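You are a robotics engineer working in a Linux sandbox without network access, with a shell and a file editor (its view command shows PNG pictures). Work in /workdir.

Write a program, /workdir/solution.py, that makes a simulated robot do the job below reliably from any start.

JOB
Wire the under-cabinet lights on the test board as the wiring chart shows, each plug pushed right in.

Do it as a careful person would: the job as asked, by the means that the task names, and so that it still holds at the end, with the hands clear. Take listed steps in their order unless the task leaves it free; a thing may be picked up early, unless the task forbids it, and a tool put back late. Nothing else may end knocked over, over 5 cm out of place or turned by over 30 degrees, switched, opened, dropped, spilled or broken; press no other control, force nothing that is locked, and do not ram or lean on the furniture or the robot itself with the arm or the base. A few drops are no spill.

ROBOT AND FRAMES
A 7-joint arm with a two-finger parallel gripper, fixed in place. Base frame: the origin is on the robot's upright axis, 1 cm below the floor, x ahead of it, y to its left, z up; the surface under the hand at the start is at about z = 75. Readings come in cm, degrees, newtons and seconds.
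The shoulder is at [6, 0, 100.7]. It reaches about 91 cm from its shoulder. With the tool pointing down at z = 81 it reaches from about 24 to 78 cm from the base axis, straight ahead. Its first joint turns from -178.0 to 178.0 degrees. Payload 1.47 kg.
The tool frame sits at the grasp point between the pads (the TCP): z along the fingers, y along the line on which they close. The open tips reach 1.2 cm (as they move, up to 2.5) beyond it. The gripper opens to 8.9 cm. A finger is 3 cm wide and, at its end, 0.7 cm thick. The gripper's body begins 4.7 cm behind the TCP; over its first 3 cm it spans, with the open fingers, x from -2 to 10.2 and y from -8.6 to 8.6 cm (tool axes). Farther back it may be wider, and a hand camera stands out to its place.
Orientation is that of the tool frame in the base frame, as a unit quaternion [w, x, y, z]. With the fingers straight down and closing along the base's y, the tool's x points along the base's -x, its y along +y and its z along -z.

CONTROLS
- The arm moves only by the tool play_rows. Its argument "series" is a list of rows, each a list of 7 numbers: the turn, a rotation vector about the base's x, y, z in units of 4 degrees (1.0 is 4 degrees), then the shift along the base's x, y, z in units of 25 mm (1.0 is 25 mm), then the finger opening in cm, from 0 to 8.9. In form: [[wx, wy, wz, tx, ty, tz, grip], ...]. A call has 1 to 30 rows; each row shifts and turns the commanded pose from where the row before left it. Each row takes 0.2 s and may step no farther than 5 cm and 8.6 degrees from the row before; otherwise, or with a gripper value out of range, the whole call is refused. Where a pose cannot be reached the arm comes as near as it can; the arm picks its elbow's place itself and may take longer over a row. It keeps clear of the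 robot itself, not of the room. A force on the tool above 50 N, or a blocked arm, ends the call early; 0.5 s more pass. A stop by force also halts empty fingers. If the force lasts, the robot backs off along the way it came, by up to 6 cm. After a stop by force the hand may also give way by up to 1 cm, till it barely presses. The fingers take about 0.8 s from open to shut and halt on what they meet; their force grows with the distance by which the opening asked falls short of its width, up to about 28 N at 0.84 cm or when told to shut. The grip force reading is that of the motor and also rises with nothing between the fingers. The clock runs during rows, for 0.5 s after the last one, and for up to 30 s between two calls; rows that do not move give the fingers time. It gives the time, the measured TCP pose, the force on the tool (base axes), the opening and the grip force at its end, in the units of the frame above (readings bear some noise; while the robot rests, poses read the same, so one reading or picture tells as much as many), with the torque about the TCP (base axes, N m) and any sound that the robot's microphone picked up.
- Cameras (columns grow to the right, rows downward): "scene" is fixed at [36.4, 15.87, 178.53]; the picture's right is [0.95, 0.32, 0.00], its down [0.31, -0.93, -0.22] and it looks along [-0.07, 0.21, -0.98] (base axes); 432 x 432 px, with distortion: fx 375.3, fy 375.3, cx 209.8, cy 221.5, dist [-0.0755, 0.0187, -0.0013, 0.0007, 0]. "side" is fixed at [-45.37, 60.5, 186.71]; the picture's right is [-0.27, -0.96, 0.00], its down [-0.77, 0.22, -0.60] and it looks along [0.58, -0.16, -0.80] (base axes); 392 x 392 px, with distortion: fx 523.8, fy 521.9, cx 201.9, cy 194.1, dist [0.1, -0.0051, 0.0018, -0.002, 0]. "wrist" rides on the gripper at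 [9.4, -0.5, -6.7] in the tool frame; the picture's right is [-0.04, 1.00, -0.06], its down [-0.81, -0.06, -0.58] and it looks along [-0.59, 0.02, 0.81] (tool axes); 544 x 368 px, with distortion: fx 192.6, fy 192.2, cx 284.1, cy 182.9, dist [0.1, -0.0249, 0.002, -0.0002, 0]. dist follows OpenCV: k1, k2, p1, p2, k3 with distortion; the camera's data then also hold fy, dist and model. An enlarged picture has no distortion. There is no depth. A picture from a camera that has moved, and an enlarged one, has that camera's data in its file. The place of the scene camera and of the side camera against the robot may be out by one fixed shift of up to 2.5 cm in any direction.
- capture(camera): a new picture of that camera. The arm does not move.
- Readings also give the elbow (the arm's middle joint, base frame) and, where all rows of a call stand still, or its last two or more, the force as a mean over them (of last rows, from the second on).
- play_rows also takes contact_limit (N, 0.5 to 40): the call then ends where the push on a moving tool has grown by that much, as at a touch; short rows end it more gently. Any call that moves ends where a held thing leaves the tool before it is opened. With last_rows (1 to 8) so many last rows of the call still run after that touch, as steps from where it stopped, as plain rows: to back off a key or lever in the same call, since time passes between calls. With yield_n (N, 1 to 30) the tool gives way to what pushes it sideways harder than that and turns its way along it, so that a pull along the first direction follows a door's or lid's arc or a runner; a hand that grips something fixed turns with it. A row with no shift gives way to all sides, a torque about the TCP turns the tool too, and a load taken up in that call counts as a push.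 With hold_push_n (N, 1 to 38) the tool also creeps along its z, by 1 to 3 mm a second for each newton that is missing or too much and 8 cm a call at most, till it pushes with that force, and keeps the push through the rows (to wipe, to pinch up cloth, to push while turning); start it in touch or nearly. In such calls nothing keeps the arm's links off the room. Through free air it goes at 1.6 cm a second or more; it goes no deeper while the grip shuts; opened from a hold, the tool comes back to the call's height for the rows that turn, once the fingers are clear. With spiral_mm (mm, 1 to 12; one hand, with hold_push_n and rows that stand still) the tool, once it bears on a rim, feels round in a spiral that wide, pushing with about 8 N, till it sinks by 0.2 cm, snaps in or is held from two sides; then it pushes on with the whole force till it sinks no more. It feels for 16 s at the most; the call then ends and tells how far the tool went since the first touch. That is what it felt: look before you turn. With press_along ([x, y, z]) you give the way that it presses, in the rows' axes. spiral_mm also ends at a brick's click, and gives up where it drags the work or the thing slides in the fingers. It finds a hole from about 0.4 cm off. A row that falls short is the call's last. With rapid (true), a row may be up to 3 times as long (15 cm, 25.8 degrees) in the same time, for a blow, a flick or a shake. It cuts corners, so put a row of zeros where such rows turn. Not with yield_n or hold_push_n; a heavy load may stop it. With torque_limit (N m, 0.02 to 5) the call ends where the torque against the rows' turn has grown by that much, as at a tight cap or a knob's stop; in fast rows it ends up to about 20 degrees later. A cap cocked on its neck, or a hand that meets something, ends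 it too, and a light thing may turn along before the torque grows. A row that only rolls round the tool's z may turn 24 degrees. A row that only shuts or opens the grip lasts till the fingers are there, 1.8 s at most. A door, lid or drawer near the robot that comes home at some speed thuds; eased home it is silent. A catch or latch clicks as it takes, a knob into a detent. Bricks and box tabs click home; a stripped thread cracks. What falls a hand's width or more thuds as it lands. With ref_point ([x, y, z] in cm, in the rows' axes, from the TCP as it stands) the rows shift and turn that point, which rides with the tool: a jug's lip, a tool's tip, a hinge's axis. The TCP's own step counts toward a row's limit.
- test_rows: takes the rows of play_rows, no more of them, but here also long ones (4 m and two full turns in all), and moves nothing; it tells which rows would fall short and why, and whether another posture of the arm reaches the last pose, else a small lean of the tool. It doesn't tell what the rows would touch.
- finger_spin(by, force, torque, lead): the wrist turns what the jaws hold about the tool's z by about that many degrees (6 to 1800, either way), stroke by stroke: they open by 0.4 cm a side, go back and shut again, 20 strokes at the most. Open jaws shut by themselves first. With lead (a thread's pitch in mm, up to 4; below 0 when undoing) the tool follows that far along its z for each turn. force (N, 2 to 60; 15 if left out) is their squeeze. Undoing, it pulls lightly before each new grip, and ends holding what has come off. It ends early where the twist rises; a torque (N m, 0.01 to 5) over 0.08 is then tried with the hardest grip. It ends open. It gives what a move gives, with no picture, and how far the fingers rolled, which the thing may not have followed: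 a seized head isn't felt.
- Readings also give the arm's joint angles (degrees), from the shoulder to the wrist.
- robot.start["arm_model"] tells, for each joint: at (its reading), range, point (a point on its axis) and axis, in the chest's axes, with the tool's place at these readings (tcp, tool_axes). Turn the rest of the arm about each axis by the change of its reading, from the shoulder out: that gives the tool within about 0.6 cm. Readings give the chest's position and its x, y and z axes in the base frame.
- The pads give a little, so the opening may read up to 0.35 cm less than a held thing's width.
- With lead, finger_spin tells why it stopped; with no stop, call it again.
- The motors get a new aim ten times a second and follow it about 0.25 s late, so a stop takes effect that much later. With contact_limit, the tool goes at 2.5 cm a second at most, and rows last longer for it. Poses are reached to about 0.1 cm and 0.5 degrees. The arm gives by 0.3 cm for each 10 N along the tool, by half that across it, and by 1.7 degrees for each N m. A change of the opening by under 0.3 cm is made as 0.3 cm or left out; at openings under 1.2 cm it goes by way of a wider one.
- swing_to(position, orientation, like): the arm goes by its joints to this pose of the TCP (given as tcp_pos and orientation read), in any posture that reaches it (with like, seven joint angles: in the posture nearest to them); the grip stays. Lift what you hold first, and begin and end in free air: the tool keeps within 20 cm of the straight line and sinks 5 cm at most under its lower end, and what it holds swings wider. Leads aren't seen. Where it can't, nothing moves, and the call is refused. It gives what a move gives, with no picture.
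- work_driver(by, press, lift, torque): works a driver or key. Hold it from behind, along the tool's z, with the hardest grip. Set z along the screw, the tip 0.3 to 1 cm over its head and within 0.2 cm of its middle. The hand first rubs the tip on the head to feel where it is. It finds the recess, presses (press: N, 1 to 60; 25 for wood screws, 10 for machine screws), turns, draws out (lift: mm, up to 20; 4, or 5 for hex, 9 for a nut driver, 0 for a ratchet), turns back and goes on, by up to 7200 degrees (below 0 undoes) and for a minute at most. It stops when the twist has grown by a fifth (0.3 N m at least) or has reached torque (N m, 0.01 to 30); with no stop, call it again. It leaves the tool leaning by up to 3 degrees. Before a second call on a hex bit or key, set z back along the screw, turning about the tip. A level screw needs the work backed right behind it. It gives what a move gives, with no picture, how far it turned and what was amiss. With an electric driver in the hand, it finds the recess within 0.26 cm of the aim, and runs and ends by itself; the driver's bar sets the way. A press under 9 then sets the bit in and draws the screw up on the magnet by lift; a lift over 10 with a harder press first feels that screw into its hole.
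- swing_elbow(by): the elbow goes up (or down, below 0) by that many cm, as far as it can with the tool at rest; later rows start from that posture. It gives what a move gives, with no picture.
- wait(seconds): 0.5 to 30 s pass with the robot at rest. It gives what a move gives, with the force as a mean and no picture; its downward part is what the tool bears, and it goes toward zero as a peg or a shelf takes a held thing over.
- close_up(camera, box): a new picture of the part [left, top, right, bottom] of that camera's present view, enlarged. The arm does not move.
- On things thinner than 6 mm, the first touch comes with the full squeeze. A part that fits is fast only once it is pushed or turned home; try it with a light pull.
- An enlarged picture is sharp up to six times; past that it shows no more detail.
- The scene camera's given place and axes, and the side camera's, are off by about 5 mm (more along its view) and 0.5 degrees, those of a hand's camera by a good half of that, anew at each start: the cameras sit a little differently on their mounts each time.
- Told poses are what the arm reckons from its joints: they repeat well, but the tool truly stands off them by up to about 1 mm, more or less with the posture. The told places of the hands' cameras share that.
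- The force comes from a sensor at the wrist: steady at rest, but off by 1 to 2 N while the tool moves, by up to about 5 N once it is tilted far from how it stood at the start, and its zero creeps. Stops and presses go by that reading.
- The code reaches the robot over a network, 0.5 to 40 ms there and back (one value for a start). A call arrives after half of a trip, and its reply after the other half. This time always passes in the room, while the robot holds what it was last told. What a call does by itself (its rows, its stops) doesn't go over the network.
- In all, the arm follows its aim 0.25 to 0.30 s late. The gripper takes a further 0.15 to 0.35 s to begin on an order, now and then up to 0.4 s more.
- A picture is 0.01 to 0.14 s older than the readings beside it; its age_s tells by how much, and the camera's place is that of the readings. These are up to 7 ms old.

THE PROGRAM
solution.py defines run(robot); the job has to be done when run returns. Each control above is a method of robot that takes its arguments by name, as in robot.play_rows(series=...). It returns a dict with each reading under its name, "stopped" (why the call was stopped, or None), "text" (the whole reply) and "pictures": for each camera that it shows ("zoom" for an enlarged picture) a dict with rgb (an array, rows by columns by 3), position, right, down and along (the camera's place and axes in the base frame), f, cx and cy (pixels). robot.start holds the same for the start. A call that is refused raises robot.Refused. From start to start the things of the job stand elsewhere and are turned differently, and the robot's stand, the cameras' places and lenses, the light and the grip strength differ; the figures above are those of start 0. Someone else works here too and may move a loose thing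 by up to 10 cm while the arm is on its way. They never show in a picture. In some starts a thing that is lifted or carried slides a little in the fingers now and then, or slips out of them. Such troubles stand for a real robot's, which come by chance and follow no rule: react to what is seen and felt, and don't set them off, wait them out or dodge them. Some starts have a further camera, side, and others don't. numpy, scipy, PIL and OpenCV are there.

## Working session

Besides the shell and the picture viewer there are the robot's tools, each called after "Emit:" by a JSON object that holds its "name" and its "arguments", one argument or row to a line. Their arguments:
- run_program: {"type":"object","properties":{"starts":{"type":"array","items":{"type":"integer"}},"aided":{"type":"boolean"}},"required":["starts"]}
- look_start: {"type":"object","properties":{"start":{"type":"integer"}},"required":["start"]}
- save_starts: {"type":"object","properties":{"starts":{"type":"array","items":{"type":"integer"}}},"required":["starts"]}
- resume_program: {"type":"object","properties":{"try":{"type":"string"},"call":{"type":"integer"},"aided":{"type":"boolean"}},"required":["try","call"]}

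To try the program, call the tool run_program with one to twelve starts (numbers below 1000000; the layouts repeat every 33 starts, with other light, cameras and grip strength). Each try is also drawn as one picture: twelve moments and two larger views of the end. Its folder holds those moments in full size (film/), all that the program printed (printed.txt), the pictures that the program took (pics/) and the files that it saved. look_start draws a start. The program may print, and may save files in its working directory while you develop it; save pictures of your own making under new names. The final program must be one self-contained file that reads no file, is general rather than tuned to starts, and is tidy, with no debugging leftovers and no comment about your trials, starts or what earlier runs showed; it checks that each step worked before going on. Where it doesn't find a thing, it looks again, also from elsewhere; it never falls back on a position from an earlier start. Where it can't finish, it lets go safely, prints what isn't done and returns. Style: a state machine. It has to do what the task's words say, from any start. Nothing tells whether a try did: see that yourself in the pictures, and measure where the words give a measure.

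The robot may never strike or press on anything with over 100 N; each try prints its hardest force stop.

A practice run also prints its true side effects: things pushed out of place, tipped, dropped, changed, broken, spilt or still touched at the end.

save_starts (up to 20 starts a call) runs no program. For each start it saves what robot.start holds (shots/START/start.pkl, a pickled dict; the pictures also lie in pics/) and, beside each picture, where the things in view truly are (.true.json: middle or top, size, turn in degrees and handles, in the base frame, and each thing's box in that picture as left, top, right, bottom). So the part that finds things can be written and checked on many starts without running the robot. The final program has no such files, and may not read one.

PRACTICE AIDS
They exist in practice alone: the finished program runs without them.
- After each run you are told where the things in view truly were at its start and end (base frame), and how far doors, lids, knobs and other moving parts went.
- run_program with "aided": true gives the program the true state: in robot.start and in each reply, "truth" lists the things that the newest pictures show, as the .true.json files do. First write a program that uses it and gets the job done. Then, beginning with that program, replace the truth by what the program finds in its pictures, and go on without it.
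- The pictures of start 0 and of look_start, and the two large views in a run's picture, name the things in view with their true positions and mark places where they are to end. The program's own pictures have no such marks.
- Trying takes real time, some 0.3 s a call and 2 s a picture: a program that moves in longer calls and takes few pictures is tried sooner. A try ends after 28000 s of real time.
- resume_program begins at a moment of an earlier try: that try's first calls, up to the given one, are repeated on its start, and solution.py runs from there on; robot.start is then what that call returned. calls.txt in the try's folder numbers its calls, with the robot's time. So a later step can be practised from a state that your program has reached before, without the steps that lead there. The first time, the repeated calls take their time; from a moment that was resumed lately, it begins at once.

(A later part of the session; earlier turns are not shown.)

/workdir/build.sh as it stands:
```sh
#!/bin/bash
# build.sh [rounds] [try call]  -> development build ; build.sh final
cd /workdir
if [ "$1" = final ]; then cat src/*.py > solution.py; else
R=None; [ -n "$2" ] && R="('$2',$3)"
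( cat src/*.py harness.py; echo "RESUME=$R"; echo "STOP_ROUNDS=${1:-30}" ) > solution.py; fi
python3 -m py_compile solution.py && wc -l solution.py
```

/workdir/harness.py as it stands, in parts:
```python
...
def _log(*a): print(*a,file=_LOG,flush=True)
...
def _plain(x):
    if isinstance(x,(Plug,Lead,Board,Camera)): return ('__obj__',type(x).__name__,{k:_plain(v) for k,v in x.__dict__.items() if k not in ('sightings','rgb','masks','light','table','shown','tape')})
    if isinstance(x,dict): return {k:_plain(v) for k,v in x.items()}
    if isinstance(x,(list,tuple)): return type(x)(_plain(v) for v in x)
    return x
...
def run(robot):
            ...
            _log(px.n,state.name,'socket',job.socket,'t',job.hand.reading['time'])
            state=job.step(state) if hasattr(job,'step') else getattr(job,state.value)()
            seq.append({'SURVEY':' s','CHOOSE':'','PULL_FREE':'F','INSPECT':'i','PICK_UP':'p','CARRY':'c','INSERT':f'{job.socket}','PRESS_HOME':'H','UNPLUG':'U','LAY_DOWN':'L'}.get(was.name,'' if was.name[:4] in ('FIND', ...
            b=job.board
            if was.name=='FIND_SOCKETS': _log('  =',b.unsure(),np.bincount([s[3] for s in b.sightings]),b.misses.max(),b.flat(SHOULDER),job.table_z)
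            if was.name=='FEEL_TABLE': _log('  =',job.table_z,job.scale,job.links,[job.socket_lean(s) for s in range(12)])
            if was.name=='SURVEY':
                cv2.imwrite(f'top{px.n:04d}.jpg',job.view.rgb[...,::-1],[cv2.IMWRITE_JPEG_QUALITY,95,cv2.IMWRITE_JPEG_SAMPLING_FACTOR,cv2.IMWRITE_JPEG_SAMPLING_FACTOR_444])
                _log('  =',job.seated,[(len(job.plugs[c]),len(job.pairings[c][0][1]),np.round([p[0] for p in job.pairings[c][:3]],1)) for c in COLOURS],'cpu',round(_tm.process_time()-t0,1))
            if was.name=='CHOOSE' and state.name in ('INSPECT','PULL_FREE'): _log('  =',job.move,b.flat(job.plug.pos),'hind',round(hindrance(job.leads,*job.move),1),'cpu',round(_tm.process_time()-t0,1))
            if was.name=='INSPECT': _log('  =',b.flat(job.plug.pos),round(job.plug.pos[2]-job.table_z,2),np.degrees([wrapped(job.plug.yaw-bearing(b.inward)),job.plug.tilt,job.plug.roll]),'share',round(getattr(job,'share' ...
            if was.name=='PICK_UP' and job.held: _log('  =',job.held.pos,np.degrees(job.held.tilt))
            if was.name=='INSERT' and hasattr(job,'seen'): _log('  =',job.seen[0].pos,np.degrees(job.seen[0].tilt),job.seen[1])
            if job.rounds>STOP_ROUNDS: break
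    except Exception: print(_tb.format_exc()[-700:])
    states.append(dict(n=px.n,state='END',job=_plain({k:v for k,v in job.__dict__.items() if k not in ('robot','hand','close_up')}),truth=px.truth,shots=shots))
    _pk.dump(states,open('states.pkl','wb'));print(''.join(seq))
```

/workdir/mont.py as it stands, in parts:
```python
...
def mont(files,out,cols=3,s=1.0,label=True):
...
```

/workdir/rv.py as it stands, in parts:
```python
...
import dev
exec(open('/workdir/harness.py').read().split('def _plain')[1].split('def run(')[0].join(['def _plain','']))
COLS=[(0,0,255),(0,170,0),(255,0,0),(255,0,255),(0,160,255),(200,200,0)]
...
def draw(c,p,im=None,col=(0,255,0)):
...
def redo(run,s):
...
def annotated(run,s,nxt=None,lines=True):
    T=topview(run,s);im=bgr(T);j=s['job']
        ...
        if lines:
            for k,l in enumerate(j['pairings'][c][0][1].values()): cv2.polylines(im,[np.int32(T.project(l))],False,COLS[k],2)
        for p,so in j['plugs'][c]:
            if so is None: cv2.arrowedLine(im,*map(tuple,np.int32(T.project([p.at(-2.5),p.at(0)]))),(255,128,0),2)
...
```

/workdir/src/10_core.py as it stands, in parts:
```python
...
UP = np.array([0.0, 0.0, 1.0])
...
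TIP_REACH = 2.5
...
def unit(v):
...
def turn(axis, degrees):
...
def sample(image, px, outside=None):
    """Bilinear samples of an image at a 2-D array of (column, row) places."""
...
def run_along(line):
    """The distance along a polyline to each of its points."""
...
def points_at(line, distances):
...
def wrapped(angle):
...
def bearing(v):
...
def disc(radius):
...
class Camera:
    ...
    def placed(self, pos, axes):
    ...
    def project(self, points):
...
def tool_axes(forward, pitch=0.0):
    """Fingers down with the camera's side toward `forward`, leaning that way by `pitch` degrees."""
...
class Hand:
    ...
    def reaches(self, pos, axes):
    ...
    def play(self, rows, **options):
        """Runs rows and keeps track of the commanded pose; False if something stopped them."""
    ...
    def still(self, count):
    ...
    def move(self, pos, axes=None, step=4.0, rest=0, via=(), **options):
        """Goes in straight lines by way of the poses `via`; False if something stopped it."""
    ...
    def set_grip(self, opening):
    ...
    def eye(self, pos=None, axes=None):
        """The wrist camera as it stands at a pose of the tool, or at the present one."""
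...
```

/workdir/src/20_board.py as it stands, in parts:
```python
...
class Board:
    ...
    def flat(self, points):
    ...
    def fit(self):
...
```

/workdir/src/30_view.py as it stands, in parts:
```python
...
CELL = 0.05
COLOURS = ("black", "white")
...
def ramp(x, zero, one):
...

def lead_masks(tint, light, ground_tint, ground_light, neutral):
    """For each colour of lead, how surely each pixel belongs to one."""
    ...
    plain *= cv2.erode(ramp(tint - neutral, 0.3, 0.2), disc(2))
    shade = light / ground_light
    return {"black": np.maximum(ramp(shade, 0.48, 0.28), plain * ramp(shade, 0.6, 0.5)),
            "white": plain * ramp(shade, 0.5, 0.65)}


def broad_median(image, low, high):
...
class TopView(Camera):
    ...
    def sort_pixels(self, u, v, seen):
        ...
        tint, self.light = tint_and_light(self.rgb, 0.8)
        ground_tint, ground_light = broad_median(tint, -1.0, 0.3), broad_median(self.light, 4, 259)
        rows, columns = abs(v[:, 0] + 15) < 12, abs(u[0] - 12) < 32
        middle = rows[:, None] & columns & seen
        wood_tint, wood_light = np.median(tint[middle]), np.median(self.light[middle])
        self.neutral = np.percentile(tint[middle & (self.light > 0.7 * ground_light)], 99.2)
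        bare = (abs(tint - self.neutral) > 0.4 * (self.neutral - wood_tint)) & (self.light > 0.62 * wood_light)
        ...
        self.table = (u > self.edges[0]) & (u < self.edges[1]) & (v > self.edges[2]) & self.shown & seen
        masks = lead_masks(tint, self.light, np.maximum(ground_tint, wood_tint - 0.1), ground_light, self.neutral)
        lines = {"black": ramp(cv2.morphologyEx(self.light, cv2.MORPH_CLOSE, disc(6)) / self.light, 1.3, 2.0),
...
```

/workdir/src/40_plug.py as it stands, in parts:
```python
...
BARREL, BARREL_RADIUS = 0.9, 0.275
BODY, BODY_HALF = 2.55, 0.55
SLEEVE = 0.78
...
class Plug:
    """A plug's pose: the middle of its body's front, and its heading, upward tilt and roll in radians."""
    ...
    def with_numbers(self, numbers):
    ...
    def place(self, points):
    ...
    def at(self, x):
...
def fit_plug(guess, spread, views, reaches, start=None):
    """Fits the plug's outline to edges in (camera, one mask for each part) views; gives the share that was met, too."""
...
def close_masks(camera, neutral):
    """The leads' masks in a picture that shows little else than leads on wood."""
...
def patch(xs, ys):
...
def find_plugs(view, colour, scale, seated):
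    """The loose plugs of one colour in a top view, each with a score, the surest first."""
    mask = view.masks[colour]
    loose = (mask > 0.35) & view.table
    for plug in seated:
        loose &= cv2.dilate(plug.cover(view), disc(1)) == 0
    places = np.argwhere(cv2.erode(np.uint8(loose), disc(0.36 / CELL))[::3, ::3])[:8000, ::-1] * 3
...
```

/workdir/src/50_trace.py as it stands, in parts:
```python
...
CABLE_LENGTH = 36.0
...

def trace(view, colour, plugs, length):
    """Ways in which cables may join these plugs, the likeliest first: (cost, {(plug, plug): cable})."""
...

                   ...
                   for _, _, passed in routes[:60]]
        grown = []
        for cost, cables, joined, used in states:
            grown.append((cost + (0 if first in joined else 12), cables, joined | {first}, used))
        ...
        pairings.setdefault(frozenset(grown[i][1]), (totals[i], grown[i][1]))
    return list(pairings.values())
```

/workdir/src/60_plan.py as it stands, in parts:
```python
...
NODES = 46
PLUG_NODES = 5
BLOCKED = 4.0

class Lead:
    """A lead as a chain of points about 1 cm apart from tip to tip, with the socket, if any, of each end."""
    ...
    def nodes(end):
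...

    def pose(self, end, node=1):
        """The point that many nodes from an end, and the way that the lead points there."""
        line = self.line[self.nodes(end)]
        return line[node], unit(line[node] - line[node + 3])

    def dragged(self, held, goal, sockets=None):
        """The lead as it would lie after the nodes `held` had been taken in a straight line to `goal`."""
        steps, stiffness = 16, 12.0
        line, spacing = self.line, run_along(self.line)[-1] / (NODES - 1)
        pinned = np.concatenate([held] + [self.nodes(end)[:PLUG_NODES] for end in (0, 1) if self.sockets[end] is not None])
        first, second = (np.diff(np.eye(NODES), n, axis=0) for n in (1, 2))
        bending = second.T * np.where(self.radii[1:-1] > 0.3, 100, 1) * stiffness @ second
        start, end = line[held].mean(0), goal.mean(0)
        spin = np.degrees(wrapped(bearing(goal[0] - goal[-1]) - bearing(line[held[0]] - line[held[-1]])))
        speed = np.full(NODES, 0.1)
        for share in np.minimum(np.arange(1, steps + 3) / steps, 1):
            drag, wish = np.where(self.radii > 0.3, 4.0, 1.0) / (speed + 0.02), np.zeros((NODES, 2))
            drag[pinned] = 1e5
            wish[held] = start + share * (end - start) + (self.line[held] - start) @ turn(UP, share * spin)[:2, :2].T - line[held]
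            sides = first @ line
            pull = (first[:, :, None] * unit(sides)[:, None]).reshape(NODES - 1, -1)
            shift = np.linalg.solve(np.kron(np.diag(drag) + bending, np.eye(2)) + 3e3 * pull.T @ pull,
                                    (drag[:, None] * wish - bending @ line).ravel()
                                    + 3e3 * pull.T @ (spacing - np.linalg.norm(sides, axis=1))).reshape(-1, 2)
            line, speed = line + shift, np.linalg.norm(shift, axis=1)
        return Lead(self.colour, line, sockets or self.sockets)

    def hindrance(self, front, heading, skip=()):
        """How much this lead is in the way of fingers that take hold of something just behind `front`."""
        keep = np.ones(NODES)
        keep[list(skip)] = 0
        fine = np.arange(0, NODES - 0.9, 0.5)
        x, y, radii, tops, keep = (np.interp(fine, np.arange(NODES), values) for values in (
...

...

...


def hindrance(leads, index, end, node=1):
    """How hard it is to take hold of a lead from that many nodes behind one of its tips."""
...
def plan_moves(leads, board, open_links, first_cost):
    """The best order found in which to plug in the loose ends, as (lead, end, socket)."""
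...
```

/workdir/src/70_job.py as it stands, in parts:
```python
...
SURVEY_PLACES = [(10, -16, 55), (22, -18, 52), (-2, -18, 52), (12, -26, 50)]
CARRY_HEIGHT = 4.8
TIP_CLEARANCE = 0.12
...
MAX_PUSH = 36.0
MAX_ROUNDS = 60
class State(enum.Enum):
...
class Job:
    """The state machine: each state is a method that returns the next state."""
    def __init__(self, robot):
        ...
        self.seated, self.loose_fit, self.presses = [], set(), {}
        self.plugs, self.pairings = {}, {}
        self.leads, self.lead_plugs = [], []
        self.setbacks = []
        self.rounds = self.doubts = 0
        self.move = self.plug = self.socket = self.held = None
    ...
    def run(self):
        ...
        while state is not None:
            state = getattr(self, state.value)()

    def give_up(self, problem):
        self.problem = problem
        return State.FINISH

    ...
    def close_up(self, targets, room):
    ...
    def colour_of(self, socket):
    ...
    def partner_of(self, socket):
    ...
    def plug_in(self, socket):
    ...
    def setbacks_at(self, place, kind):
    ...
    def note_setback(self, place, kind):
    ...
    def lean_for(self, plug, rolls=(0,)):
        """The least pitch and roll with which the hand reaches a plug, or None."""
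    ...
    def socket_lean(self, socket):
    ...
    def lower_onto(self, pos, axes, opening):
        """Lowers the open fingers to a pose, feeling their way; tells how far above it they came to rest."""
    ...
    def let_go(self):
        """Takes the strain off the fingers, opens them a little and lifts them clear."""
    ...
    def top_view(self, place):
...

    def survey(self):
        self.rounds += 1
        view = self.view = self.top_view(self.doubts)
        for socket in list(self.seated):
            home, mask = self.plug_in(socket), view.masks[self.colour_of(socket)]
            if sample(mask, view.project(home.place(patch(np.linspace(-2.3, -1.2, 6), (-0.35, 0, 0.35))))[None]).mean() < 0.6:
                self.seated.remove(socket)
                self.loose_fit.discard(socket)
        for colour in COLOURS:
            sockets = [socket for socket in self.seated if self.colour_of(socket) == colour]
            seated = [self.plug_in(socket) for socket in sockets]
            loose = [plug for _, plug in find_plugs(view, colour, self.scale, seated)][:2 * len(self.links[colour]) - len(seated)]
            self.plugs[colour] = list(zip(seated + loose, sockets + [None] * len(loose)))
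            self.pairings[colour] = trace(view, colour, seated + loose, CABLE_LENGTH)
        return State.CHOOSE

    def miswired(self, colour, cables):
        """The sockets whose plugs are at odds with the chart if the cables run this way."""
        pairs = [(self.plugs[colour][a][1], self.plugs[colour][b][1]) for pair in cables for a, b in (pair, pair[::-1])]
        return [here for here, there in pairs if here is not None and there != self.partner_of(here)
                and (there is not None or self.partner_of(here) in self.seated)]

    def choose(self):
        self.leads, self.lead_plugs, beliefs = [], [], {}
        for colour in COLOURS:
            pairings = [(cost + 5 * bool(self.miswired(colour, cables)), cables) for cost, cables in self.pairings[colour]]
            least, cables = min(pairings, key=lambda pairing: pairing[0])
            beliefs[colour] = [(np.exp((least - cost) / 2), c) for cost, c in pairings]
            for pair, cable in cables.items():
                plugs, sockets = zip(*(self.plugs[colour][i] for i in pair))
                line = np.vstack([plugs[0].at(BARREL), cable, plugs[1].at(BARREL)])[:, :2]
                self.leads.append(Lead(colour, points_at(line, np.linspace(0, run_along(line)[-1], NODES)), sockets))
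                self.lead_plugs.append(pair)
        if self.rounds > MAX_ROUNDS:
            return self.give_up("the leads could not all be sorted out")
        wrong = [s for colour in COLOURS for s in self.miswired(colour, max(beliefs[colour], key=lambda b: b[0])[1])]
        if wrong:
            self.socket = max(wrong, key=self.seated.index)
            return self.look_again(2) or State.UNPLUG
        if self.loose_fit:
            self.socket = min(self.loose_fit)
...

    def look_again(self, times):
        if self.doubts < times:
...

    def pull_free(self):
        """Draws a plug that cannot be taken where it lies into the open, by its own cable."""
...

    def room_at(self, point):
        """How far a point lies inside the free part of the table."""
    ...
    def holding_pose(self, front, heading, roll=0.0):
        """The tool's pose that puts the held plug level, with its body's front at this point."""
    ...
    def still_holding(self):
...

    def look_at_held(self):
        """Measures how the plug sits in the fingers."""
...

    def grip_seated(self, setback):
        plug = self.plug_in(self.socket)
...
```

```bash
cd /workdir && cat > ed.py <<'E'
def rep(f,*pairs):
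    f='/workdir/'+f;s=open(f).read()
    for a,b in zip(pairs[::2],pairs[1::2]):
        assert s.count(a)==1,(s.count(a),a[:70]);s=s.replace(a,b)
    open(f,'w').write(s)
def between(f,a,b,new):
    f='/workdir/'+f;s=open(f).read();assert s.count(a)==1,(s.count(a),a);i=s.index(a);j=s.index(b,i+1) if b else len(s)
    open(f,'w').write(s[:i]+new+s[j:])
E
python3 - <<'E'
from ed import *
rep('src/30_view.py','''        ground_tint, ground_light = broad_median(tint, -1.0, 0.3), broad_median(self.light, 4, 259)
''','','''        self.neutral = np.percentile(''','''        ground_tint = broad_median(np.where(self.shown, tint, wood_tint), -1.0, 0.3)
        ground_light = broad_median(np.where(self.shown, self.light, 0.7 * wood_light), 4, 259)
        self.neutral = np.percentile(''')
rep('src/40_plug.py','''    mask = view.masks[colour]
    loose =''','''    mask = view.masks[colour]
    beside_bulk = cv2.dilate(cv2.erode(np.uint8(mask > 0.45), disc(0.27 / CELL)), disc(0.75 / CELL))
    mask = np.maximum(mask, 0.6 * beside_bulk * cv2.dilate(view.masks[COLOURS[colour == "black"]], disc(2)), dtype=np.float32)
    loose =''')
rep('src/50_trace.py','''def trace(view''','''def guessed_cable(first, last, length):
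    """A plain loop between two plugs, to stand for a cable that cannot be followed."""
    t = np.linspace(0, 1, 60)[:, None]
    a, b = first.at(-BODY - SLEEVE), last.at(-BODY - SLEEVE)
    loops = [a + (b - a) * t * t * (3 - 2 * t) - bulge * t * (1 - t) * ((1 - t) * first.heading + t * last.heading)
             for bulge in range(5, 100, 2)]
    return min(loops, key=lambda loop: abs(run_along(loop)[-1] - length))


def trace(view''','''        grown = []
''','''        choices += [(last, 0, 20.0, guessed_cable(plugs[first], plugs[last], length)) for last in range(first + 1, len(plugs))
                    if np.linalg.norm(stubs[first, 1] - stubs[last, 1]) < length + 1]
        grown = []
''','''    return list(pairings.values())
''','''    return list(pairings.values())


class Bundle:
    """What is known of the leads of one colour: their plugs, and the doubt about each way of pairing these."""

    def __init__(self, plugs, sockets, pairings, earlier=None):
        self.plugs, self.sockets, self.handled = plugs, sockets, None
        doubts = np.array([cost for cost, _ in pairings]) - pairings[0][0]
        if earlier is not None and earlier.plugs and plugs:
            recalled = earlier.pairings[:8]
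            drift = np.array([[earlier.drift(old, cables, plugs) for _, old in recalled] for _, cables in pairings])
            doubts = np.maximum(doubts, 0.95 * np.minimum(drift - drift.min() + [d for d, _ in recalled], 22).min(1))
        self.pairings = sorted(zip(doubts, (cables for _, cables in pairings)), key=lambda pairing: pairing[0])

    def drift(self, pairs, later_pairs, later_plugs):
        """How unlikely the plugs' wanderings are if these leads have become those."""
        def cost(pair, later):
            ways = np.array([np.linalg.norm(self.plugs[a].middle - later_plugs[b].middle) for a, b in zip(pair, later)])
            rates = [4.0 if self.sockets[a] is not None else 1.0 if self.handled in pair else 2.5 for a in pair]
            return (np.log(np.hypot(1, ways / 0.4)) + 0.05 * ways) @ rates

        table = np.reshape([min(cost(a, b), cost(a, b[::-1])) for a in pairs for b in later_pairs], (len(pairs), len(later_pairs)))
        return table[linear_sum_assignment(table)].sum()
''')
between('src/60_plan.py','    def pose(self','    def hindrance(self','''    def pose(self, end, node=1):
        """The point that many nodes behind a tip, and the way that the lead points there."""
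        line = self.line[self.nodes(end)][max(node, 0):]
        heading = unit(line[0] - line[3])
        return line[0] - min(node, 0) * heading, heading

    def dragged(self, held, goal, sockets=None):
        """The lead, a springy rod with friction, after the nodes `held` have been taken straight to `goal`."""
        def normals(points):
            return unit(points[2:] - points[:-2]) @ [[0, 1], [-1, 0]]

        line, spacing, rigid = self.line, run_along(self.line)[-1] / (NODES - 1), self.radii > 0.3
        pinned = np.concatenate([held] + [self.nodes(end)[:PLUG_NODES] for end in (0, 1) if self.sockets[end] is not None])
        first, second = (np.diff(np.eye(NODES), n, axis=0) for n in (1, 2))
        bending = second.T * np.where(rigid[1:-1], 100, 1) * CABLE_STIFFNESS
        set_curve = 0.9 * (second @ line * normals(line)).sum(1, keepdims=True) * ~rigid[1:-1, None]
        start, end = line[held].mean(0), goal.mean(0)
        spin = np.degrees(wrapped(bearing(goal[0] - goal[-1]) - bearing(line[held[0]] - line[held[-1]])))
        speed, steps = np.full(NODES, 0.1), 6 + int(min(np.linalg.norm(end - start), 10))
        for share in np.minimum(np.arange(1, steps + 3) / steps, 1):
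            drag, wish = np.where(rigid, 6.0, 1.0) / (speed + 0.02), np.zeros((NODES, 2))
            drag[pinned] = 1e8
            wish[held] = start + share * (end - start) + (self.line[held] - start) @ turn(UP, share * spin)[:2, :2].T - line[held]
            sides = first @ line
            pull = (first[:, :, None] * unit(sides)[:, None]).reshape(NODES - 1, -1)
            shift = np.linalg.solve(np.kron(np.diag(drag) + bending @ second, np.eye(2)) + 3e4 * pull.T @ pull,
                                    (drag[:, None] * wish + bending @ (set_curve * normals(line) - second @ line)).ravel()
                                    + 3e4 * pull.T @ (spacing - np.linalg.norm(sides, axis=1))).reshape(-1, 2)
            line, speed = line + shift, np.linalg.norm(shift, axis=1)
        return Lead(self.colour, line, sockets or self.sockets)

''')
rep('src/60_plan.py','BLOCKED = 4.0','CABLE_STIFFNESS = 1100.0\nBLOCKED = 4.0')
f='src/70_job.py'
rep(f,'''        self.plugs, self.pairings = {}, {}
''','''        self.bundles = {}
''','''        self.setbacks = []
''','''        self.setbacks, self.pulls = [], []
''','''            state = getattr(self, state.value)()
''','''            try:
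                state = getattr(self, state.value)()
            except self.robot.Refused as refusal:
                state = None if state is State.FINISH else self.give_up(f"the robot refused a call ({refusal})")
''')
between(f,'    def survey(self):','    def look_again','''    def survey(self):
        self.rounds += 1
        view = self.view = self.top_view(self.doubts)
        for socket in list(self.seated):
            back = self.plug_in(socket).place(patch(np.linspace(-2.3, -1.2, 6), (-0.35, 0, 0.35)))
            if sample(view.masks[self.colour_of(socket)], view.project(back)[None]).mean() < (0.6 if socket in self.loose_fit else 0.35):
                self.seated.remove(socket)
                self.loose_fit.discard(socket)
        for colour in COLOURS:
            sockets = [socket for socket in self.seated if self.colour_of(socket) == colour]
            seated = [self.plug_in(socket) for socket in sockets]
            loose = [plug for _, plug in find_plugs(view, colour, self.scale, seated)][:2 * len(self.links[colour]) - len(seated)]
            self.bundles[colour] = Bundle(seated + loose, sockets + [None] * len(loose),
                                          trace(view, colour, seated + loose, CABLE_LENGTH), self.bundles.get(colour))
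        return State.CHOOSE

    def miswired(self, colour, cables):
        """The sockets whose plugs are at odds with the chart if the cables run this way."""
        sockets = self.bundles[colour].sockets
        pairs = [(sockets[a], sockets[b]) for pair in cables for a, b in (pair, pair[::-1])]
        return [here for here, there in pairs if here is not None and there != self.partner_of(here)
                and (there is not None or self.partner_of(here) in self.seated)]

    def choose(self):
        self.leads, self.lead_plugs, beliefs = [], [], {}
        for colour, bundle in self.bundles.items():
            pairings = [(doubt + 5 * bool(self.miswired(colour, cables)), cables) for doubt, cables in bundle.pairings]
            least, cables = min(pairings, key=lambda pairing: pairing[0])
            beliefs[colour] = [(np.exp((least - doubt) / 2), c) for doubt, c in pairings]
            for (a, b), cable in cables.items():
                line = np.vstack([bundle.plugs[a].at(BARREL), cable, bundle.plugs[b].at(BARREL)])[:, :2]
                line = points_at(line, np.linspace(0, run_along(line)[-1], NODES))
                self.leads.append(Lead(colour, line, (bundle.sockets[a], bundle.sockets[b])))
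                self.lead_plugs.append((a, b))
        if self.rounds > MAX_ROUNDS:
            return self.give_up("the leads could not all be sorted out")
        wrong = [s for colour in COLOURS for s in self.miswired(colour, max(beliefs[colour], key=lambda b: b[0])[1])]
        if wrong:
            self.socket = max(wrong, key=self.seated.index)
            return self.look_again(2) or State.UNPLUG
        if self.loose_fit:
            self.socket = min(self.loose_fit)
            return State.PRESS_HOME
        if len(self.seated) == len(self.board.sockets):
            return State.FINISH

        def risk(index, end, socket):
            colour, number = self.leads[index].colour, self.lead_plugs[index][end]
            wanted = self.partner_of(socket) if self.partner_of(socket) in self.seated else None
            right = [weight for weight, cables in beliefs[colour] for a, b in cables
                     if number in (a, b) and self.bundles[colour].sockets[a + b - number] == wanted]
            return 1 - sum(right) / sum(weight for weight, _ in beliefs[colour])

        def first_cost(index, end, socket):
            front = self.leads[index].pose(end)[0]
            return 25 * risk(index, end, socket) + 2 * self.setbacks_at(front, "pick") + 3 * self.setbacks_at(front, "pull")

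        known = {socket for lead in self.leads for socket in lead.sockets}
        open_links = {colour: [link for link in links if all(s in known or s not in self.seated for s in link)]
                      for colour, links in self.links.items()}
        moves = plan_moves(self.leads, self.board, open_links, first_cost)
        if not moves:
            return self.look_again(4) or self.give_up("not all leads were found")
        if (risk(*moves[0]) > 0.1 or 2 * len(self.leads) < len(self.board.sockets)) and self.look_again(1):
            return State.SURVEY
        self.doubts = 0
        index, end, self.socket = moves[0]
        bundle = self.bundles[self.leads[index].colour]
        self.move, bundle.handled = (index, end), self.lead_plugs[index][end]
        self.plug = bundle.plugs[bundle.handled]
        trouble = hindrance(self.leads, index, end) + BLOCKED * (self.setbacks_at(self.plug.pos, "pick") - self.setbacks_at(self.plug.pos, "pull"))
        return State.PULL_FREE if trouble >= BLOCKED or self.lean_for(self.plug) is None else State.INSPECT

''')
between(f,'    def pull_free(self):','    def room_at','''    def plan_pull(self):
        """Where to take the chosen lead and where to draw it so that its plug lies open: (node, angle, pose, shift)."""
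        hand, (index, end) = self.hand, self.move
        lead, own, holds, plans = self.leads[index], Lead.nodes(end)[:PLUG_NODES], [], []
        for node in range(-1, 15):
            front, heading = lead.pose(end, node)
            pose = np.append(front - heading * 1.6, self.table_z + TIP_REACH + 0.06), tool_axes(heading)
            if hand.reaches(*pose) and self.room_at(pose[0]) > 0.5:
                cost = hindrance(self.leads, index, end, node) + 0.12 * abs(node - 5) + 3 * self.setbacks_at(pose[0], "cable")
                holds.append((cost, node, pose))
        others = cKDTree([point for i, other in enumerate(self.leads) for e in (0, 1) if (i, e) != (index, end)
                          for point in other.line[Lead.nodes(e)[:PLUG_NODES]]])
        for cost, node, (spot, axes) in sorted(holds)[:3]:
            held = Lead.nodes(end)[max(node, 0):][:4]
            for distance, angle in itertools.product((3, 5, 8, 12), range(-180, 180, 30)):
                shift = -distance * turn(UP, angle) @ axes[:, 0]
                if not hand.reaches(spot + shift, axes) or self.room_at(spot + shift) < 3:
                    continue
                moved = lead.dragged(held, lead.line[held] + shift[:2])
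                front, heading = moved.pose(end)
                lean = self.lean_for(Plug(lead.colour, np.append(front, self.table_z + BODY_HALF), bearing(heading)))
                gaps = others.query(np.linspace(lead.line[own], moved.line[own], 15))[0].min(1)
                rooms = np.array([self.room_at(point) for point in moved.line])
                trouble = hindrance(self.leads[:index] + [moved] + self.leads[index + 1:], index, end)
                trouble += (0.08 * lean[0] if lean else 6) + 4 * (min(gaps[0], 1.2) - min(gaps.min(), 1.2))
                trouble += 0.2 * np.sum(rooms[8:-8] < 0) + sum(max(0, 4 - rooms[Lead.nodes(e)[2]]) for e in (0, 1) if lead.sockets[e] is None)
                trouble += sum(2 for n, a in self.pulls if abs(n - node) < 3 and np.cos(np.radians(a - angle)) > 0.6)
                plans.append((cost + trouble + 0.05 * distance + 0.008 * abs(angle), (node, angle, (spot, axes), shift)))
        return min(plans, key=lambda plan: plan[0])[1] if plans else None

    def pull_free(self):
        """Draws a plug that cannot be taken where it lies into the open."""
        hand, plan = self.hand, self.plan_pull()
        if plan is not None:
            node, angle, (spot, axes), shift = plan
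            if self.lower_onto(spot, axes, 1.9 if node < PLUG_NODES else 1.5) < 0.45:
                hand.set_grip(0)
                hand.move(hand.pos + UP * 0.5, axes)
                hand.move(hand.pos + shift, axes, step=0.5, contact_limit=5)
                self.let_go()
            self.pulls.append((node, angle))
            self.note_setback(spot, "cable")
        return self.note_setback(self.plug.pos, "pull")

''')
between(f,'    def look_at_held(self):','    def grip_seated','''    def shift_held(self, shift):
        self.held = Plug(self.held.colour, self.held.pos + shift, 0.0, self.held.tilt, scale=self.scale)

    def look_at_held(self):
        """The camera's line of sight to the held plug's tip, and how far the plug has moved across it in the fingers."""
        hand, held = self.hand, self.held
        hand.play(hand.still(1))
        frame = hand.axes * [1, -1, -1]
        camera = self.close_up(hand.pos + frame @ held.at(-1.0), 2.8)
        camera = camera.placed((camera.pos - hand.pos) @ frame, camera.axes @ frame)
        masks = close_masks(camera, self.neutral)
        views = [(camera, [masks[held.colour]] * 2 + [np.minimum(sum(masks.values()), 1)])]
        fits = [fit_plug(held, [0.3, 0.1, 0.3, 0.01, 0.1, 0.01, 0.005], views, [0.25, 0.18, 0.12, 0.08, 0.08],
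                         held.with_numbers(held.numbers + [slip, 0, -slip, 0, 0, 0, 0])) for slip in (0, -0.3, 0.3, 0.6)]
        seen, self.share = max(fits, key=lambda fit: fit[1] - 0.1 * np.linalg.norm(fit[0].pos - held.pos))
        sight, slip = unit((seen.at(BARREL) - camera.pos) * [1, 0, 1]), (seen.at(BARREL) - held.at(BARREL)) * [1, 0, 1]
        return sight, slip - (slip @ sight) * sight

    def push(self, seat):
        """Pushes the held plug toward the tool's pose `seat`: (snapped in, way made since the touch, way left)."""
        hand, inward = self.hand, self.board.inward
        zero, snapped, touches = hand.force, False, []
        for _ in range(16):
            load = hand.force - zero
            sideways = load - (load @ inward) * inward
            moved = hand.move(hand.aim_pos + inward * 0.3 + sideways * 0.015, rest=1)
            snapped |= "snap" in hand.reading["text"]
            push, short = (zero - hand.force) @ inward, (seat - hand.pos) @ inward
            on_rim = push > 9 and len(touches) > 0 and touches[0] - short < 0.1
            if push > 2:
                touches.append(short)
            if not moved or on_rim and short > 0.45 or push > (16 if snapped else MAX_PUSH) or short < -0.8:
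                break
        return snapped, max(touches, default=short) - short, short

    def insert(self):
        hand, board, socket = self.hand, self.board, self.socket
        barrel = BARREL * self.scale
        sight, slip = self.seen = self.look_at_held()
        if np.linalg.norm(slip) > 0.22:
            self.shift_held(slip)
        for attempt, (up, aside) in enumerate(PROBES):
            seat, axes = self.holding_pose(board.sockets[socket], board.inward, self.socket_lean(socket)[1])
            ready = seat + UP * up + board.along * aside - board.inward * (barrel + 0.3)
            if not hand.move(ready - board.inward * 0.4, axes, step=0.5, contact_limit=6) or not self.still_holding():
                break
            hand.move(ready, axes, rest=2)
            snapped, depth, short = self.push(seat)
            if snapped or depth > 0.4:
                self.seated.append(socket)
                self.bundles[self.held.colour].seat(self.plug_in(socket), socket)
                self.pulls.clear()
                if not snapped:
                    self.loose_fit.add(socket)
                self.let_go()
                return State.SURVEY
            hand.move(ready - board.inward * 0.4, axes, step=0.5, rest=1)
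            if attempt == 0 and 0.22 < abs(short - barrel) < 1.0:
                self.shift_held(sight * (short - barrel) / (sight @ self.held.axes[:, 0]))
        return State.LAY_DOWN

''')
rep(f,'CARRY_HEIGHT = 4.8','''# Where a plug's tip feels for its socket, in turn: above the measured place, and beside it.
PROBES = [(0.08, 0), (0.28, 0), (-0.12, 0), (0.08, 0.2), (0.08, -0.2), (0.08, 0), (0.5, 0), (-0.35, 0), (0.75, 0)]
CARRY_HEIGHT = 4.8''')
rep('src/50_trace.py','''    def drift(self''','''    def seat(self, plug, socket):
        """Notes that the handled plug has gone into a socket."""
        self.plugs[self.handled], self.sockets[self.handled] = plug, socket

    def drift(self''')
rep('harness.py','(Plug,Lead,Board,Camera)','(Plug,Lead,Board,Camera,Bundle)',
"[(len(job.plugs[c]),len(job.pairings[c][0][1]),np.round([p[0] for p in job.pairings[c][:3]],1)) for c in COLOURS]","[(len(B.plugs),len(B.pairings[0][1]),np.round([p[0] for p in B.pairings[:3]],1)) for B in job.bundles.values()]",
"job.seen[0].pos,np.degrees(job.seen[0].tilt),job.seen[1])","job.seen[1],round(job.share,2))\n            if was.name=='PULL_FREE': _log('  =',job.pulls,'cpu',round(_tm.process_time()-t0,1))")
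rep('rv.py',"j['pairings'][c][0][1]","j['bundles'][c].pairings[0][1]","j['plugs'][c]","zip(j['bundles'][c].plugs,j['bundles'][c].sockets)")
E
cat > t15.py <<'E'
from rv import *
def mkjob(run,s):
    class R: start=pickle.load(open(f'/workdir/runs/{run}/start.pkl','rb'))
    job=Job(R);job.__dict__.update(s['job']);return job
if __name__=='__main__':
  for run,sel in (('013_start33',(6,9,10,11,12,13)),('013_start17',(12,13,14))):
    S=load(run);I=[i for i,s in enumerate(S) if i and S[i-1]['state']=='SURVEY'];B={}
    for k in sel:
        i=I[k];job=mkjob(run,S[i-1]);job.bundles=B;job.top_view=lambda p:redo(run,S[i])
        if run[-2:]=='33' and 0 not in job.seated: job.seated.append(0)
        t=time.time();job.survey();t1=time.time();job.doubts=5;st=job.choose();t2=time.time()
        print(run,S[i]['n'],job.seated,[(len(b.plugs),np.round([p[0] for p in b.pairings[:3]],1)) for b in B.values()],st.name,job.socket,round(t1-t,1),round(t2-t1,1))
        if st.name=='PULL_FREE': p=job.plan_pull();print(job.move,p[:2],job.board.flat(p[3]+job.board.origin),round(time.time()-t2,1))
E
OMP_NUM_THREADS=1 python3 t15.py
```

```text
013_start33 336 [8, 10, 1, 3] [(3, array([ 0., 39., 39.])), (8, array([ 0. , 18.4, 27.3]))] INSPECT 11 6.3 0.2
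013_start33 415 [8, 10, 1, 3, 2, 0] [(4, array([16.7, 16.8, 46.7])), (8, array([ 0.1, 18.7, 26.7]))] INSPECT 11 8.0 0.2
013_start33 464 [8, 10, 1, 3, 2, 11, 0] [(4, array([19.6, 19.7, 37.3])), (8, array([16.2, 20.9, 36.6]))] INSPECT 5 11.5 0.2
013_start33 480 [8, 10, 1, 3, 2, 11, 0] [(4, array([18.6, 18.7, 36.1])), (8, array([15.6, 20. , 36.8]))] INSPECT 5 10.7 0.2
013_start33 555 [8, 10, 1, 3, 2, 11] [(3, array([17.7, 17.8, 29.9])), (8, array([20.9, 20.9, 20.9]))] INSPECT 6 10.0 0.2
013_start33 571 [8, 10, 1, 3, 2, 11, 0] [(4, array([16.9, 17. , 46. ])), (8, array([20.1, 20.1, 20.1]))] INSPECT 5 10.4 0.2
013_start17 581 [6, 10, 3, 11, 4, 2, 5, 7, 8, 9] [(4, array([ 0. , 19.3, 51. ])), (8, array([ 0. ,  1.2, 21.8]))] PULL_FREE 0 9.6 0.1
(1, 0) (14, 60) [10.864 -5.096] 1.4
013_start17 608 [6, 10, 3, 11, 4, 2, 5, 7, 8, 9] [(4, array([ 6.3, 31.7, 50.9])), (8, array([ 0. ,  1.1, 24.8]))] PULL_FREE 0 10.4 0.1
(1, 0) (14, -120) [-7.434  2.957] 1.4
013_start17 635 [6, 10, 3, 11, 4, 2, 5, 7, 8, 9] [(4, array([ 6. , 12.2, 50.7])), (8, array([ 0. ,  1.1, 24.5]))] FINISH 1 11.5 0.0
```

```bash
cd /workdir && python3 - <<'E'
from ed import *
between('src/50_trace.py','            recalled = earlier.pairings[:8]','        self.pairings = sorted','''            recalled = np.array([min(doubt + earlier.drift(old, cables, plugs) for doubt, old in earlier.pairings[:8])
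                                 for _, cables in pairings])
            doubts = np.maximum(doubts, 0.95 * np.minimum(recalled - recalled.min() + earlier.pairings[0][0], 22))
''')
rep('src/50_trace.py','return table[linear_sum_assignment(table)].sum()','return table[linear_sum_assignment(table)].sum() + 15 * np.ptp(table.shape)')
E
cat > t16.py <<'E'
from t15 import *
run='013_start17';S=load(run);I=[i for i,s in enumerate(S) if i and S[i-1]['state']=='SURVEY'];ims=[]
for k in (12,13,14):
    i=I[k];job=mkjob(run,S[i-1]);job.bundles={};job.top_view=lambda p:redo(run,S[i]);job.survey();job.doubts=5;st=job.choose()
    index,end=job.move
    for e in (0,1): print(st.name,job.move,e,np.round([hindrance(job.leads,index,e,n) for n in range(-2,15)],1))
    node,angle,(spot,axes),shift=job.plan_pull();lead=job.leads[index];held=Lead.nodes(end)[max(node,0):][:4]
    m=lead.dragged(held,lead.line[held]+shift[:2]);T=job.view;im=bgr(T)
    for l,c in ((lead.line,(0,255,0)),(m.line,(0,0,255))):
        for q in T.project(np.c_[l,np.full(NODES,job.table_z+.4)]): cv2.circle(im,tuple(np.int32(q)),3,c,-1)
    ims.append(im[:820,:560])
run='013_start33';S=load(run);I=[i for i,s in enumerate(S) if i and S[i-1]['state']=='SURVEY']
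T=redo(run,S[I[6]]);job=mkjob(run,S[I[6]]);im=draw(T,job.plug_in(0));m=np.uint8(np.dstack([T.masks['black']]*3)*255)
ims.append(cv2.resize(np.vstack([im[:200,350:600],m[:200,350:600]]),None,fx=2,fy=2))
mont(ims,'v/b.png',4,0.7)
E
OMP_NUM_THREADS=1 python3 t16.py
```

```text
PULL_FREE (1, 0) 0 [1.6 6.  6.  6.  6.  6.  6.  6.  6.  6.  6.  6.  6.  2.1 1.4 0.7 0.2]
PULL_FREE (1, 0) 1 [6.  6.  6.  6.  2.  2.  2.  6.  6.  6.  6.  2.  0.9 0.3 0.1 0.  0. ]
PULL_FREE (1, 0) 0 [6.  6.  6.  6.  6.  6.  6.  6.  6.  6.  6.  2.  1.1 0.4 0.1 0.  0. ]
PULL_FREE (1, 0) 1 [6.  6.  6.  6.  6.  6.  6.  6.  6.  2.  1.3 0.6 0.2 0.  0.  0.  0. ]
PULL_FREE (1, 0) 0 [2.  6.  6.  6.  6.  6.  6.  6.  6.  1.3 0.4 0.1 0.  0.  0.  0.  0. ]
PULL_FREE (1, 0) 1 [2.  6.  6.  6.  6.  6.  6.  6.  6.  1.3 0.4 0.1 0.  0.  0.  0.  0. ]
```

View /workdir/v/b.png

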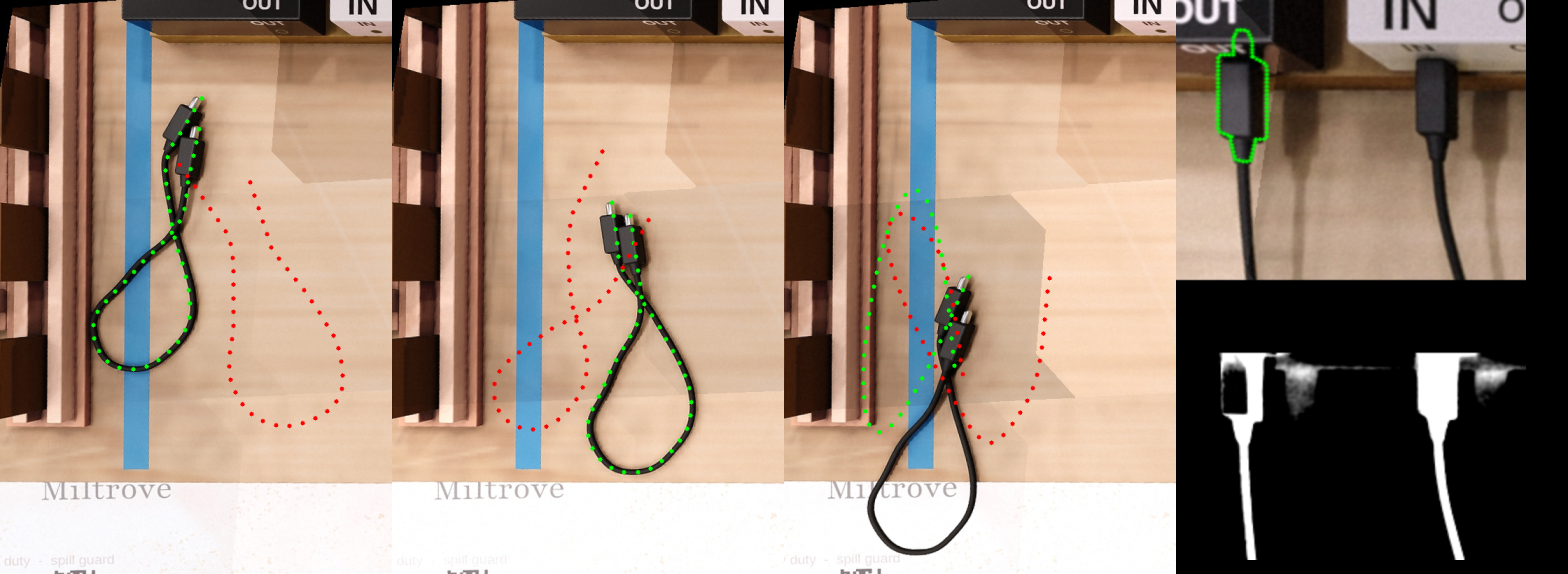

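```bash
cd /workdir && python3 - <<'E'
from ed import *
rep('src/30_view.py','def lead_masks(tint, light, ground_tint, ground_light, neutral):','def lead_masks(tint, light, ground_tint, ground_light, neutral, least_light=0.0):',
'''    shade = light / ground_light
    return {"black": np.maximum(ramp(shade, 0.48, 0.28), plain * ramp(shade, 0.6, 0.5)),''','''    shade = light / np.maximum(ground_light, least_light)
    return {"black": np.maximum(ramp(light / ground_light, 0.48, 0.28), plain * ramp(shade, 0.6, 0.5)),''',
'ground_light, self.neutral)','ground_light, self.neutral, 0.8 * wood_light)',
'np.where(self.shown, self.light, 0.7 * wood_light)','np.where(self.shown, self.light, 0.5 * wood_light)')
between('src/70_job.py','    def plan_pull(self):','    def pull_free','''    def holds_near(self, ends):
        """The places near these ends by which their leads can be taken, the easiest first."""
        holds = []
        for (index, end), node in itertools.product(ends, range(-2, 15)):
            front, heading = self.leads[index].pose(end, node)
            spot, axes = np.append(front - heading * 1.6, self.table_z + TIP_REACH + 0.06), tool_axes(heading)
            if self.hand.reaches(spot, axes) and self.room_at(spot) > 0.5:
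                cost = hindrance(self.leads, index, end, node) + 0.1 * abs(node - 5) + 3 * self.setbacks_at(spot, "cable")
                holds.append((cost, index, end, node, spot, axes))
        return sorted(holds)

    def plan_pull(self):
        """Where to take a lead and where to draw it so that the chosen plug lies open: (node, angle, pose, shift)."""
        bodies = {(i, e): lead.line[Lead.nodes(e)[:PLUG_NODES]] for i, lead in enumerate(self.leads)
                  for e in (0, 1) if lead.sockets[e] is None}
        near = [key for key, body in bodies.items() if cKDTree(body).query(bodies[self.move])[0].min() < 2.2]
        plans = []
        for cost, index, end, node, spot, axes in self.holds_near(near)[:6]:
            lead, held = self.leads[index], Lead.nodes(end)[max(node, 0):][:4]
            others = cKDTree(np.reshape([body for key, body in bodies.items() if key != (index, end)], (-1, 2)))
            for distance, angle in itertools.product((3, 5, 8, 12), range(-180, 180, 30)):
                shift = -distance * turn(UP, angle) @ axes[:, 0]
                if not self.hand.reaches(spot + shift, axes) or self.room_at(spot + shift) < 3:
                    continue
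                leads = list(self.leads)
                moved = leads[index] = lead.dragged(held, lead.line[held] + shift[:2])
                front, heading = leads[self.move[0]].pose(self.move[1])
                lean = self.lean_for(Plug(lead.colour, np.append(front, self.table_z + BODY_HALF), bearing(heading)))
                gaps = others.query(np.linspace(bodies[index, end], moved.line[Lead.nodes(end)[:PLUG_NODES]], 15))[0].min(1)
                rooms = np.array([self.room_at(point) for point in moved.line])
                trouble = hindrance(leads, *self.move) + (0.08 * lean[0] if lean else 6)
                trouble += 4 * (min(gaps[0], 1.2) - min(gaps.min(), 1.2)) + 0.2 * np.sum(rooms[8:-8] < 0)
                trouble += sum(max(0, 4 - rooms[Lead.nodes(e)[2]]) for e in (0, 1) if lead.sockets[e] is None)
                trouble += sum(2 for n, a in self.pulls if abs(n - node) < 3 and np.cos(np.radians(a - angle)) > 0.6)
                plans.append((cost + trouble + 0.05 * distance + 0.008 * abs(angle), (node, angle, (spot, axes), shift)))
        return min(plans, key=lambda plan: plan[0])[1] if plans else None

''')
E
sed -i 's/for run,sel in .*/for run,sel in (("013_start33",(6,12)),("013_start17",(12,13,14))):/' t15.py; OMP_NUM_THREADS=1 python3 t15.py; ./build.sh 34
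```

```text
013_start33 336 [8, 10, 1, 3, 0] [(4, array([ 0. , 43. , 54.4])), (8, array([ 0. , 18.4, 27.3]))] INSPECT 11 8.3 0.3
013_start33 555 [8, 10, 1, 3, 2, 11, 0] [(4, array([ 3.6, 13.4, 37.9])), (8, array([ 0. , 13.5, 16.9]))] INSPECT 6 9.0 0.1
013_start17 581 [6, 10, 3, 11, 4, 2, 5, 7, 8, 9] [(4, array([ 0. , 19.3, 51.1])), (8, array([ 0. ,  1.2, 21.8]))] PULL_FREE 0 9.9 0.1
(1, 0) (11, 90) [ 8.701 -8.264] 2.2
013_start17 608 [6, 10, 3, 11, 4, 2, 5, 7, 8, 9] [(4, array([ 0. , 31.7, 50.9])), (8, array([ 0. ,  1.1, 24.8]))] PULL_FREE 0 7.6 0.0
(1, 0) (10, 120) [7.988 0.446] 1.3
013_start17 635 [6, 10, 3, 11, 4, 2, 5, 7, 8, 9] [(4, array([ 0. ,  8.1, 50.7])), (8, array([ 0. ,  1.1, 24.5]))] PULL_FREE 1 8.4 0.0
(1, 0) (9, 120) [ 7.97  -0.692] 0.9
1683 solution.py
```

Emit:
{"name": "run_program", "arguments": {
  "starts": [17,33,1,2,3,4,5,6,7,8,9,10],
  "aided": true
}}

```text
start 17: the simulator could not run this start; take another

start 33: the simulator could not run this start; take another

start 1: the simulator could not run this start; take another

start 2: the simulator could not run this start; take another

start 3: the simulator could not run this start; take another

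start 4: the program ran to its end; ended at 980 s after 712 calls; force stops 0; side effects: none; picture: runs/014_start4/film.png
truly, at the start (base frame, cm): black lead middle [8.2, 55.4, 74.3]; black lead plug middle [3.7, 62.7, 74.6], turned 5.0 degrees; black lead plug middle [10.3, 68.3, 74.6], turned 19.0 degrees; black lead middle [5.3, 34.0, 74.2]; black lead plug middle [7.7, 43.1, 74.7], turned -81.0 degrees; black lead plug middle [16.7, 38.7, 74.8], turned -49.0 degrees; white lead middle [15.5, 38.5, 74.4]; white lead plug middle [22.3, 47.8, 74.6], turned -54.0 degrees; white lead plug middle [26.5, 42.0, 74.6], turned -54.0 degrees; white lead middle [33.4, 30.0, 74.3]; white lead plug middle [32.5, 41.7, 74.6], turned -23.0 degrees; white lead plug middle [41.5, 38.0, 74.6], turned -16.0 degrees; white lead middle [40.5, 24.9, 74.4]; white lead plug middle [45.0, 35.4, 74.6], turned -39.0 degrees; white lead plug middle [46.0, 32.0, 74.6], turned -1.0 degrees; white lead middle [40.9, 4.5, 74.3]
truly, at the end (base frame, cm): black lead middle [9.8, 58.6, 75.6]; black lead plug middle [16.0, 66.8, 77.2], turned -46.0 degrees; black lead plug middle [20.4, 62.3, 77.1], turned -46.0 degrees; black lead middle [22.7, 45.9, 75.6]; black lead plug middle [23.5, 59.2, 77.1], turned -46.0 degrees; black lead plug middle [34.3, 48.1, 77.1], turned -46.0 degrees; white lead middle [26.2, 41.2, 75.5]; white lead plug middle [28.9, 53.6, 77.1], turned -45.0 degrees; white lead plug middle [38.7, 43.6, 77.1], turned -46.0 degrees; white lead middle [35.5, 32.8, 75.6]; white lead plug middle [36.5, 45.8, 77.1], turned -46.0 degrees; white lead plug middle [48.5, 33.6, 77.1], turned -46.0 degrees; white lead middle [40.7, 27.7, 75.5]; white lead plug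 middle [40.9, 41.3, 77.1], turned -46.0 degrees; white lead plug middle [54.8, 27.2, 77.1], turned -46.0 degrees; white lead middle [44.3, 24.6, 75.8]
All six leads are plugged in as the chart shows.
 sipc1 sipc0 sipc5 sipc3 sipc6 sipc10 sipc11 sipc4 sipc2 sipc9 sF sipc7 sipc8 s

start 5: the simulator could not run this start; take another

start 6: the simulator could not run this start; take another

start 7: the simulator could not run this start; take another

start 8: the simulator could not run this start; take another

start 9: the simulator could not run this start; take another

start 10: the program ran to its end; ended at 972 s after 664 calls; force stops 0; side effects: none; picture: runs/014_start10/film.png
truly, at the start (base frame, cm): black lead middle [26.3, 54.4, 74.7]; black lead plug middle [27.4, 65.0, 75.0], turned -9.0 degrees; black lead plug middle [30.8, 63.9, 75.0], turned -14.0 degrees; black lead middle [33.3, 45.8, 74.8]; black lead plug middle [41.3, 53.6, 75.0], turned -69.0 degrees; black lead plug middle [44.1, 48.3, 75.1], turned -63.0 degrees; white lead middle [36.1, 38.8, 75.1]; white lead plug middle [45.3, 44.1, 75.2], turned -94.0 degrees; white lead plug middle [47.0, 38.7, 75.0], turned -79.0 degrees; white lead middle [44.5, 21.2, 74.8]; white lead plug middle [45.7, 33.9, 75.0], turned -11.0 degrees; white lead plug middle [53.5, 26.6, 75.1], turned -33.0 degrees; white lead middle [51.0, 25.9, 74.7]; white lead plug middle [58.5, 29.6, 75.0], turned -93.0 degrees; white lead plug middle [63.0, 27.0, 75.0], turned -56.0 degrees; white lead middle [58.0, 9.5, 74.7]
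truly, at the end (base frame, cm): black lead middle [32.0, 55.3, 76.1]; black lead plug middle [38.3, 64.0, 77.6], turned -52.0 degrees; black lead plug middle [42.3, 58.9, 77.5], turned -52.0 degrees; black lead middle [41.9, 42.9, 75.9]; black lead plug middle [45.0, 55.6, 77.5], turned -51.0 degrees; black lead plug middle [54.6, 43.3, 77.5], turned -52.0 degrees; white lead middle [46.7, 37.0, 76.1]; white lead plug middle [49.9, 49.4, 77.6], turned -52.0 degrees; white lead plug middle [58.5, 38.4, 77.5], turned -52.0 degrees; white lead middle [54.1, 28.1, 75.9]; white lead plug middle [56.6, 40.9, 77.5], turned -51.0 degrees; white lead plug middle [67.2, 27.5, 77.5], turned -52.0 degrees; white lead middle [58.7, 22.9, 75.9]; white lead plug middle [60.5, 36.0, 77.5], turned -52.0 degrees; white lead plug middle [72.9, 20.5, 77.5], turned -52.0 degrees; white lead middle [62.7, 18.1, 76.2]
All six leads are plugged in as the chart shows.
 sipc2 sipc7 sipc1 sipc10 sipc5 sipc9 sipc8 sipc6 sipc0 sipc4 sipc3 sipc11 s
```

```bash
cd /workdir; ls -d runs/014*; for d in runs/014*; do echo $d $(ls $d | wc -l) $(tail -1 $d/calls.txt 2>/dev/null); done; free -g; nproc; grep -h cpu runs/014_start4/log.txt | head -4
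```

```text
runs/014_start1
runs/014_start10
runs/014_start17
runs/014_start2
runs/014_start3
runs/014_start33
runs/014_start4
runs/014_start5
runs/014_start6
runs/014_start7
runs/014_start8
runs/014_start9
runs/014_start1 17
runs/014_start10 22 664 972.3 s close_up
runs/014_start17 17
runs/014_start2 17
runs/014_start3 16
runs/014_start33 17
runs/014_start4 23 712 979.6 s close_up
runs/014_start5 17
runs/014_start6 17
runs/014_start7 19
runs/014_start8 18
runs/014_start9 18
               total        used        free      shared  buff/cache   available
Mem:               3           0           3           0           0           3
Swap:              0           0           0
2
  = [] [(4, 2, array([ 0. , 31.3, 52.8])), (8, 4, array([ 0. ,  3. , 42.3]))] cpu 10.8
  = (1, 0) [-24.47  -3.79] hind 0.0 cpu 2.2
  = [1] [(4, 2, array([ 0. , 31.2, 53.4])), (8, 4, array([ 0. ,  2.8, 43.6]))] cpu 10.9
  = (0, 1) [-25.18 -11.99] hind 0.0 cpu 2.0
```

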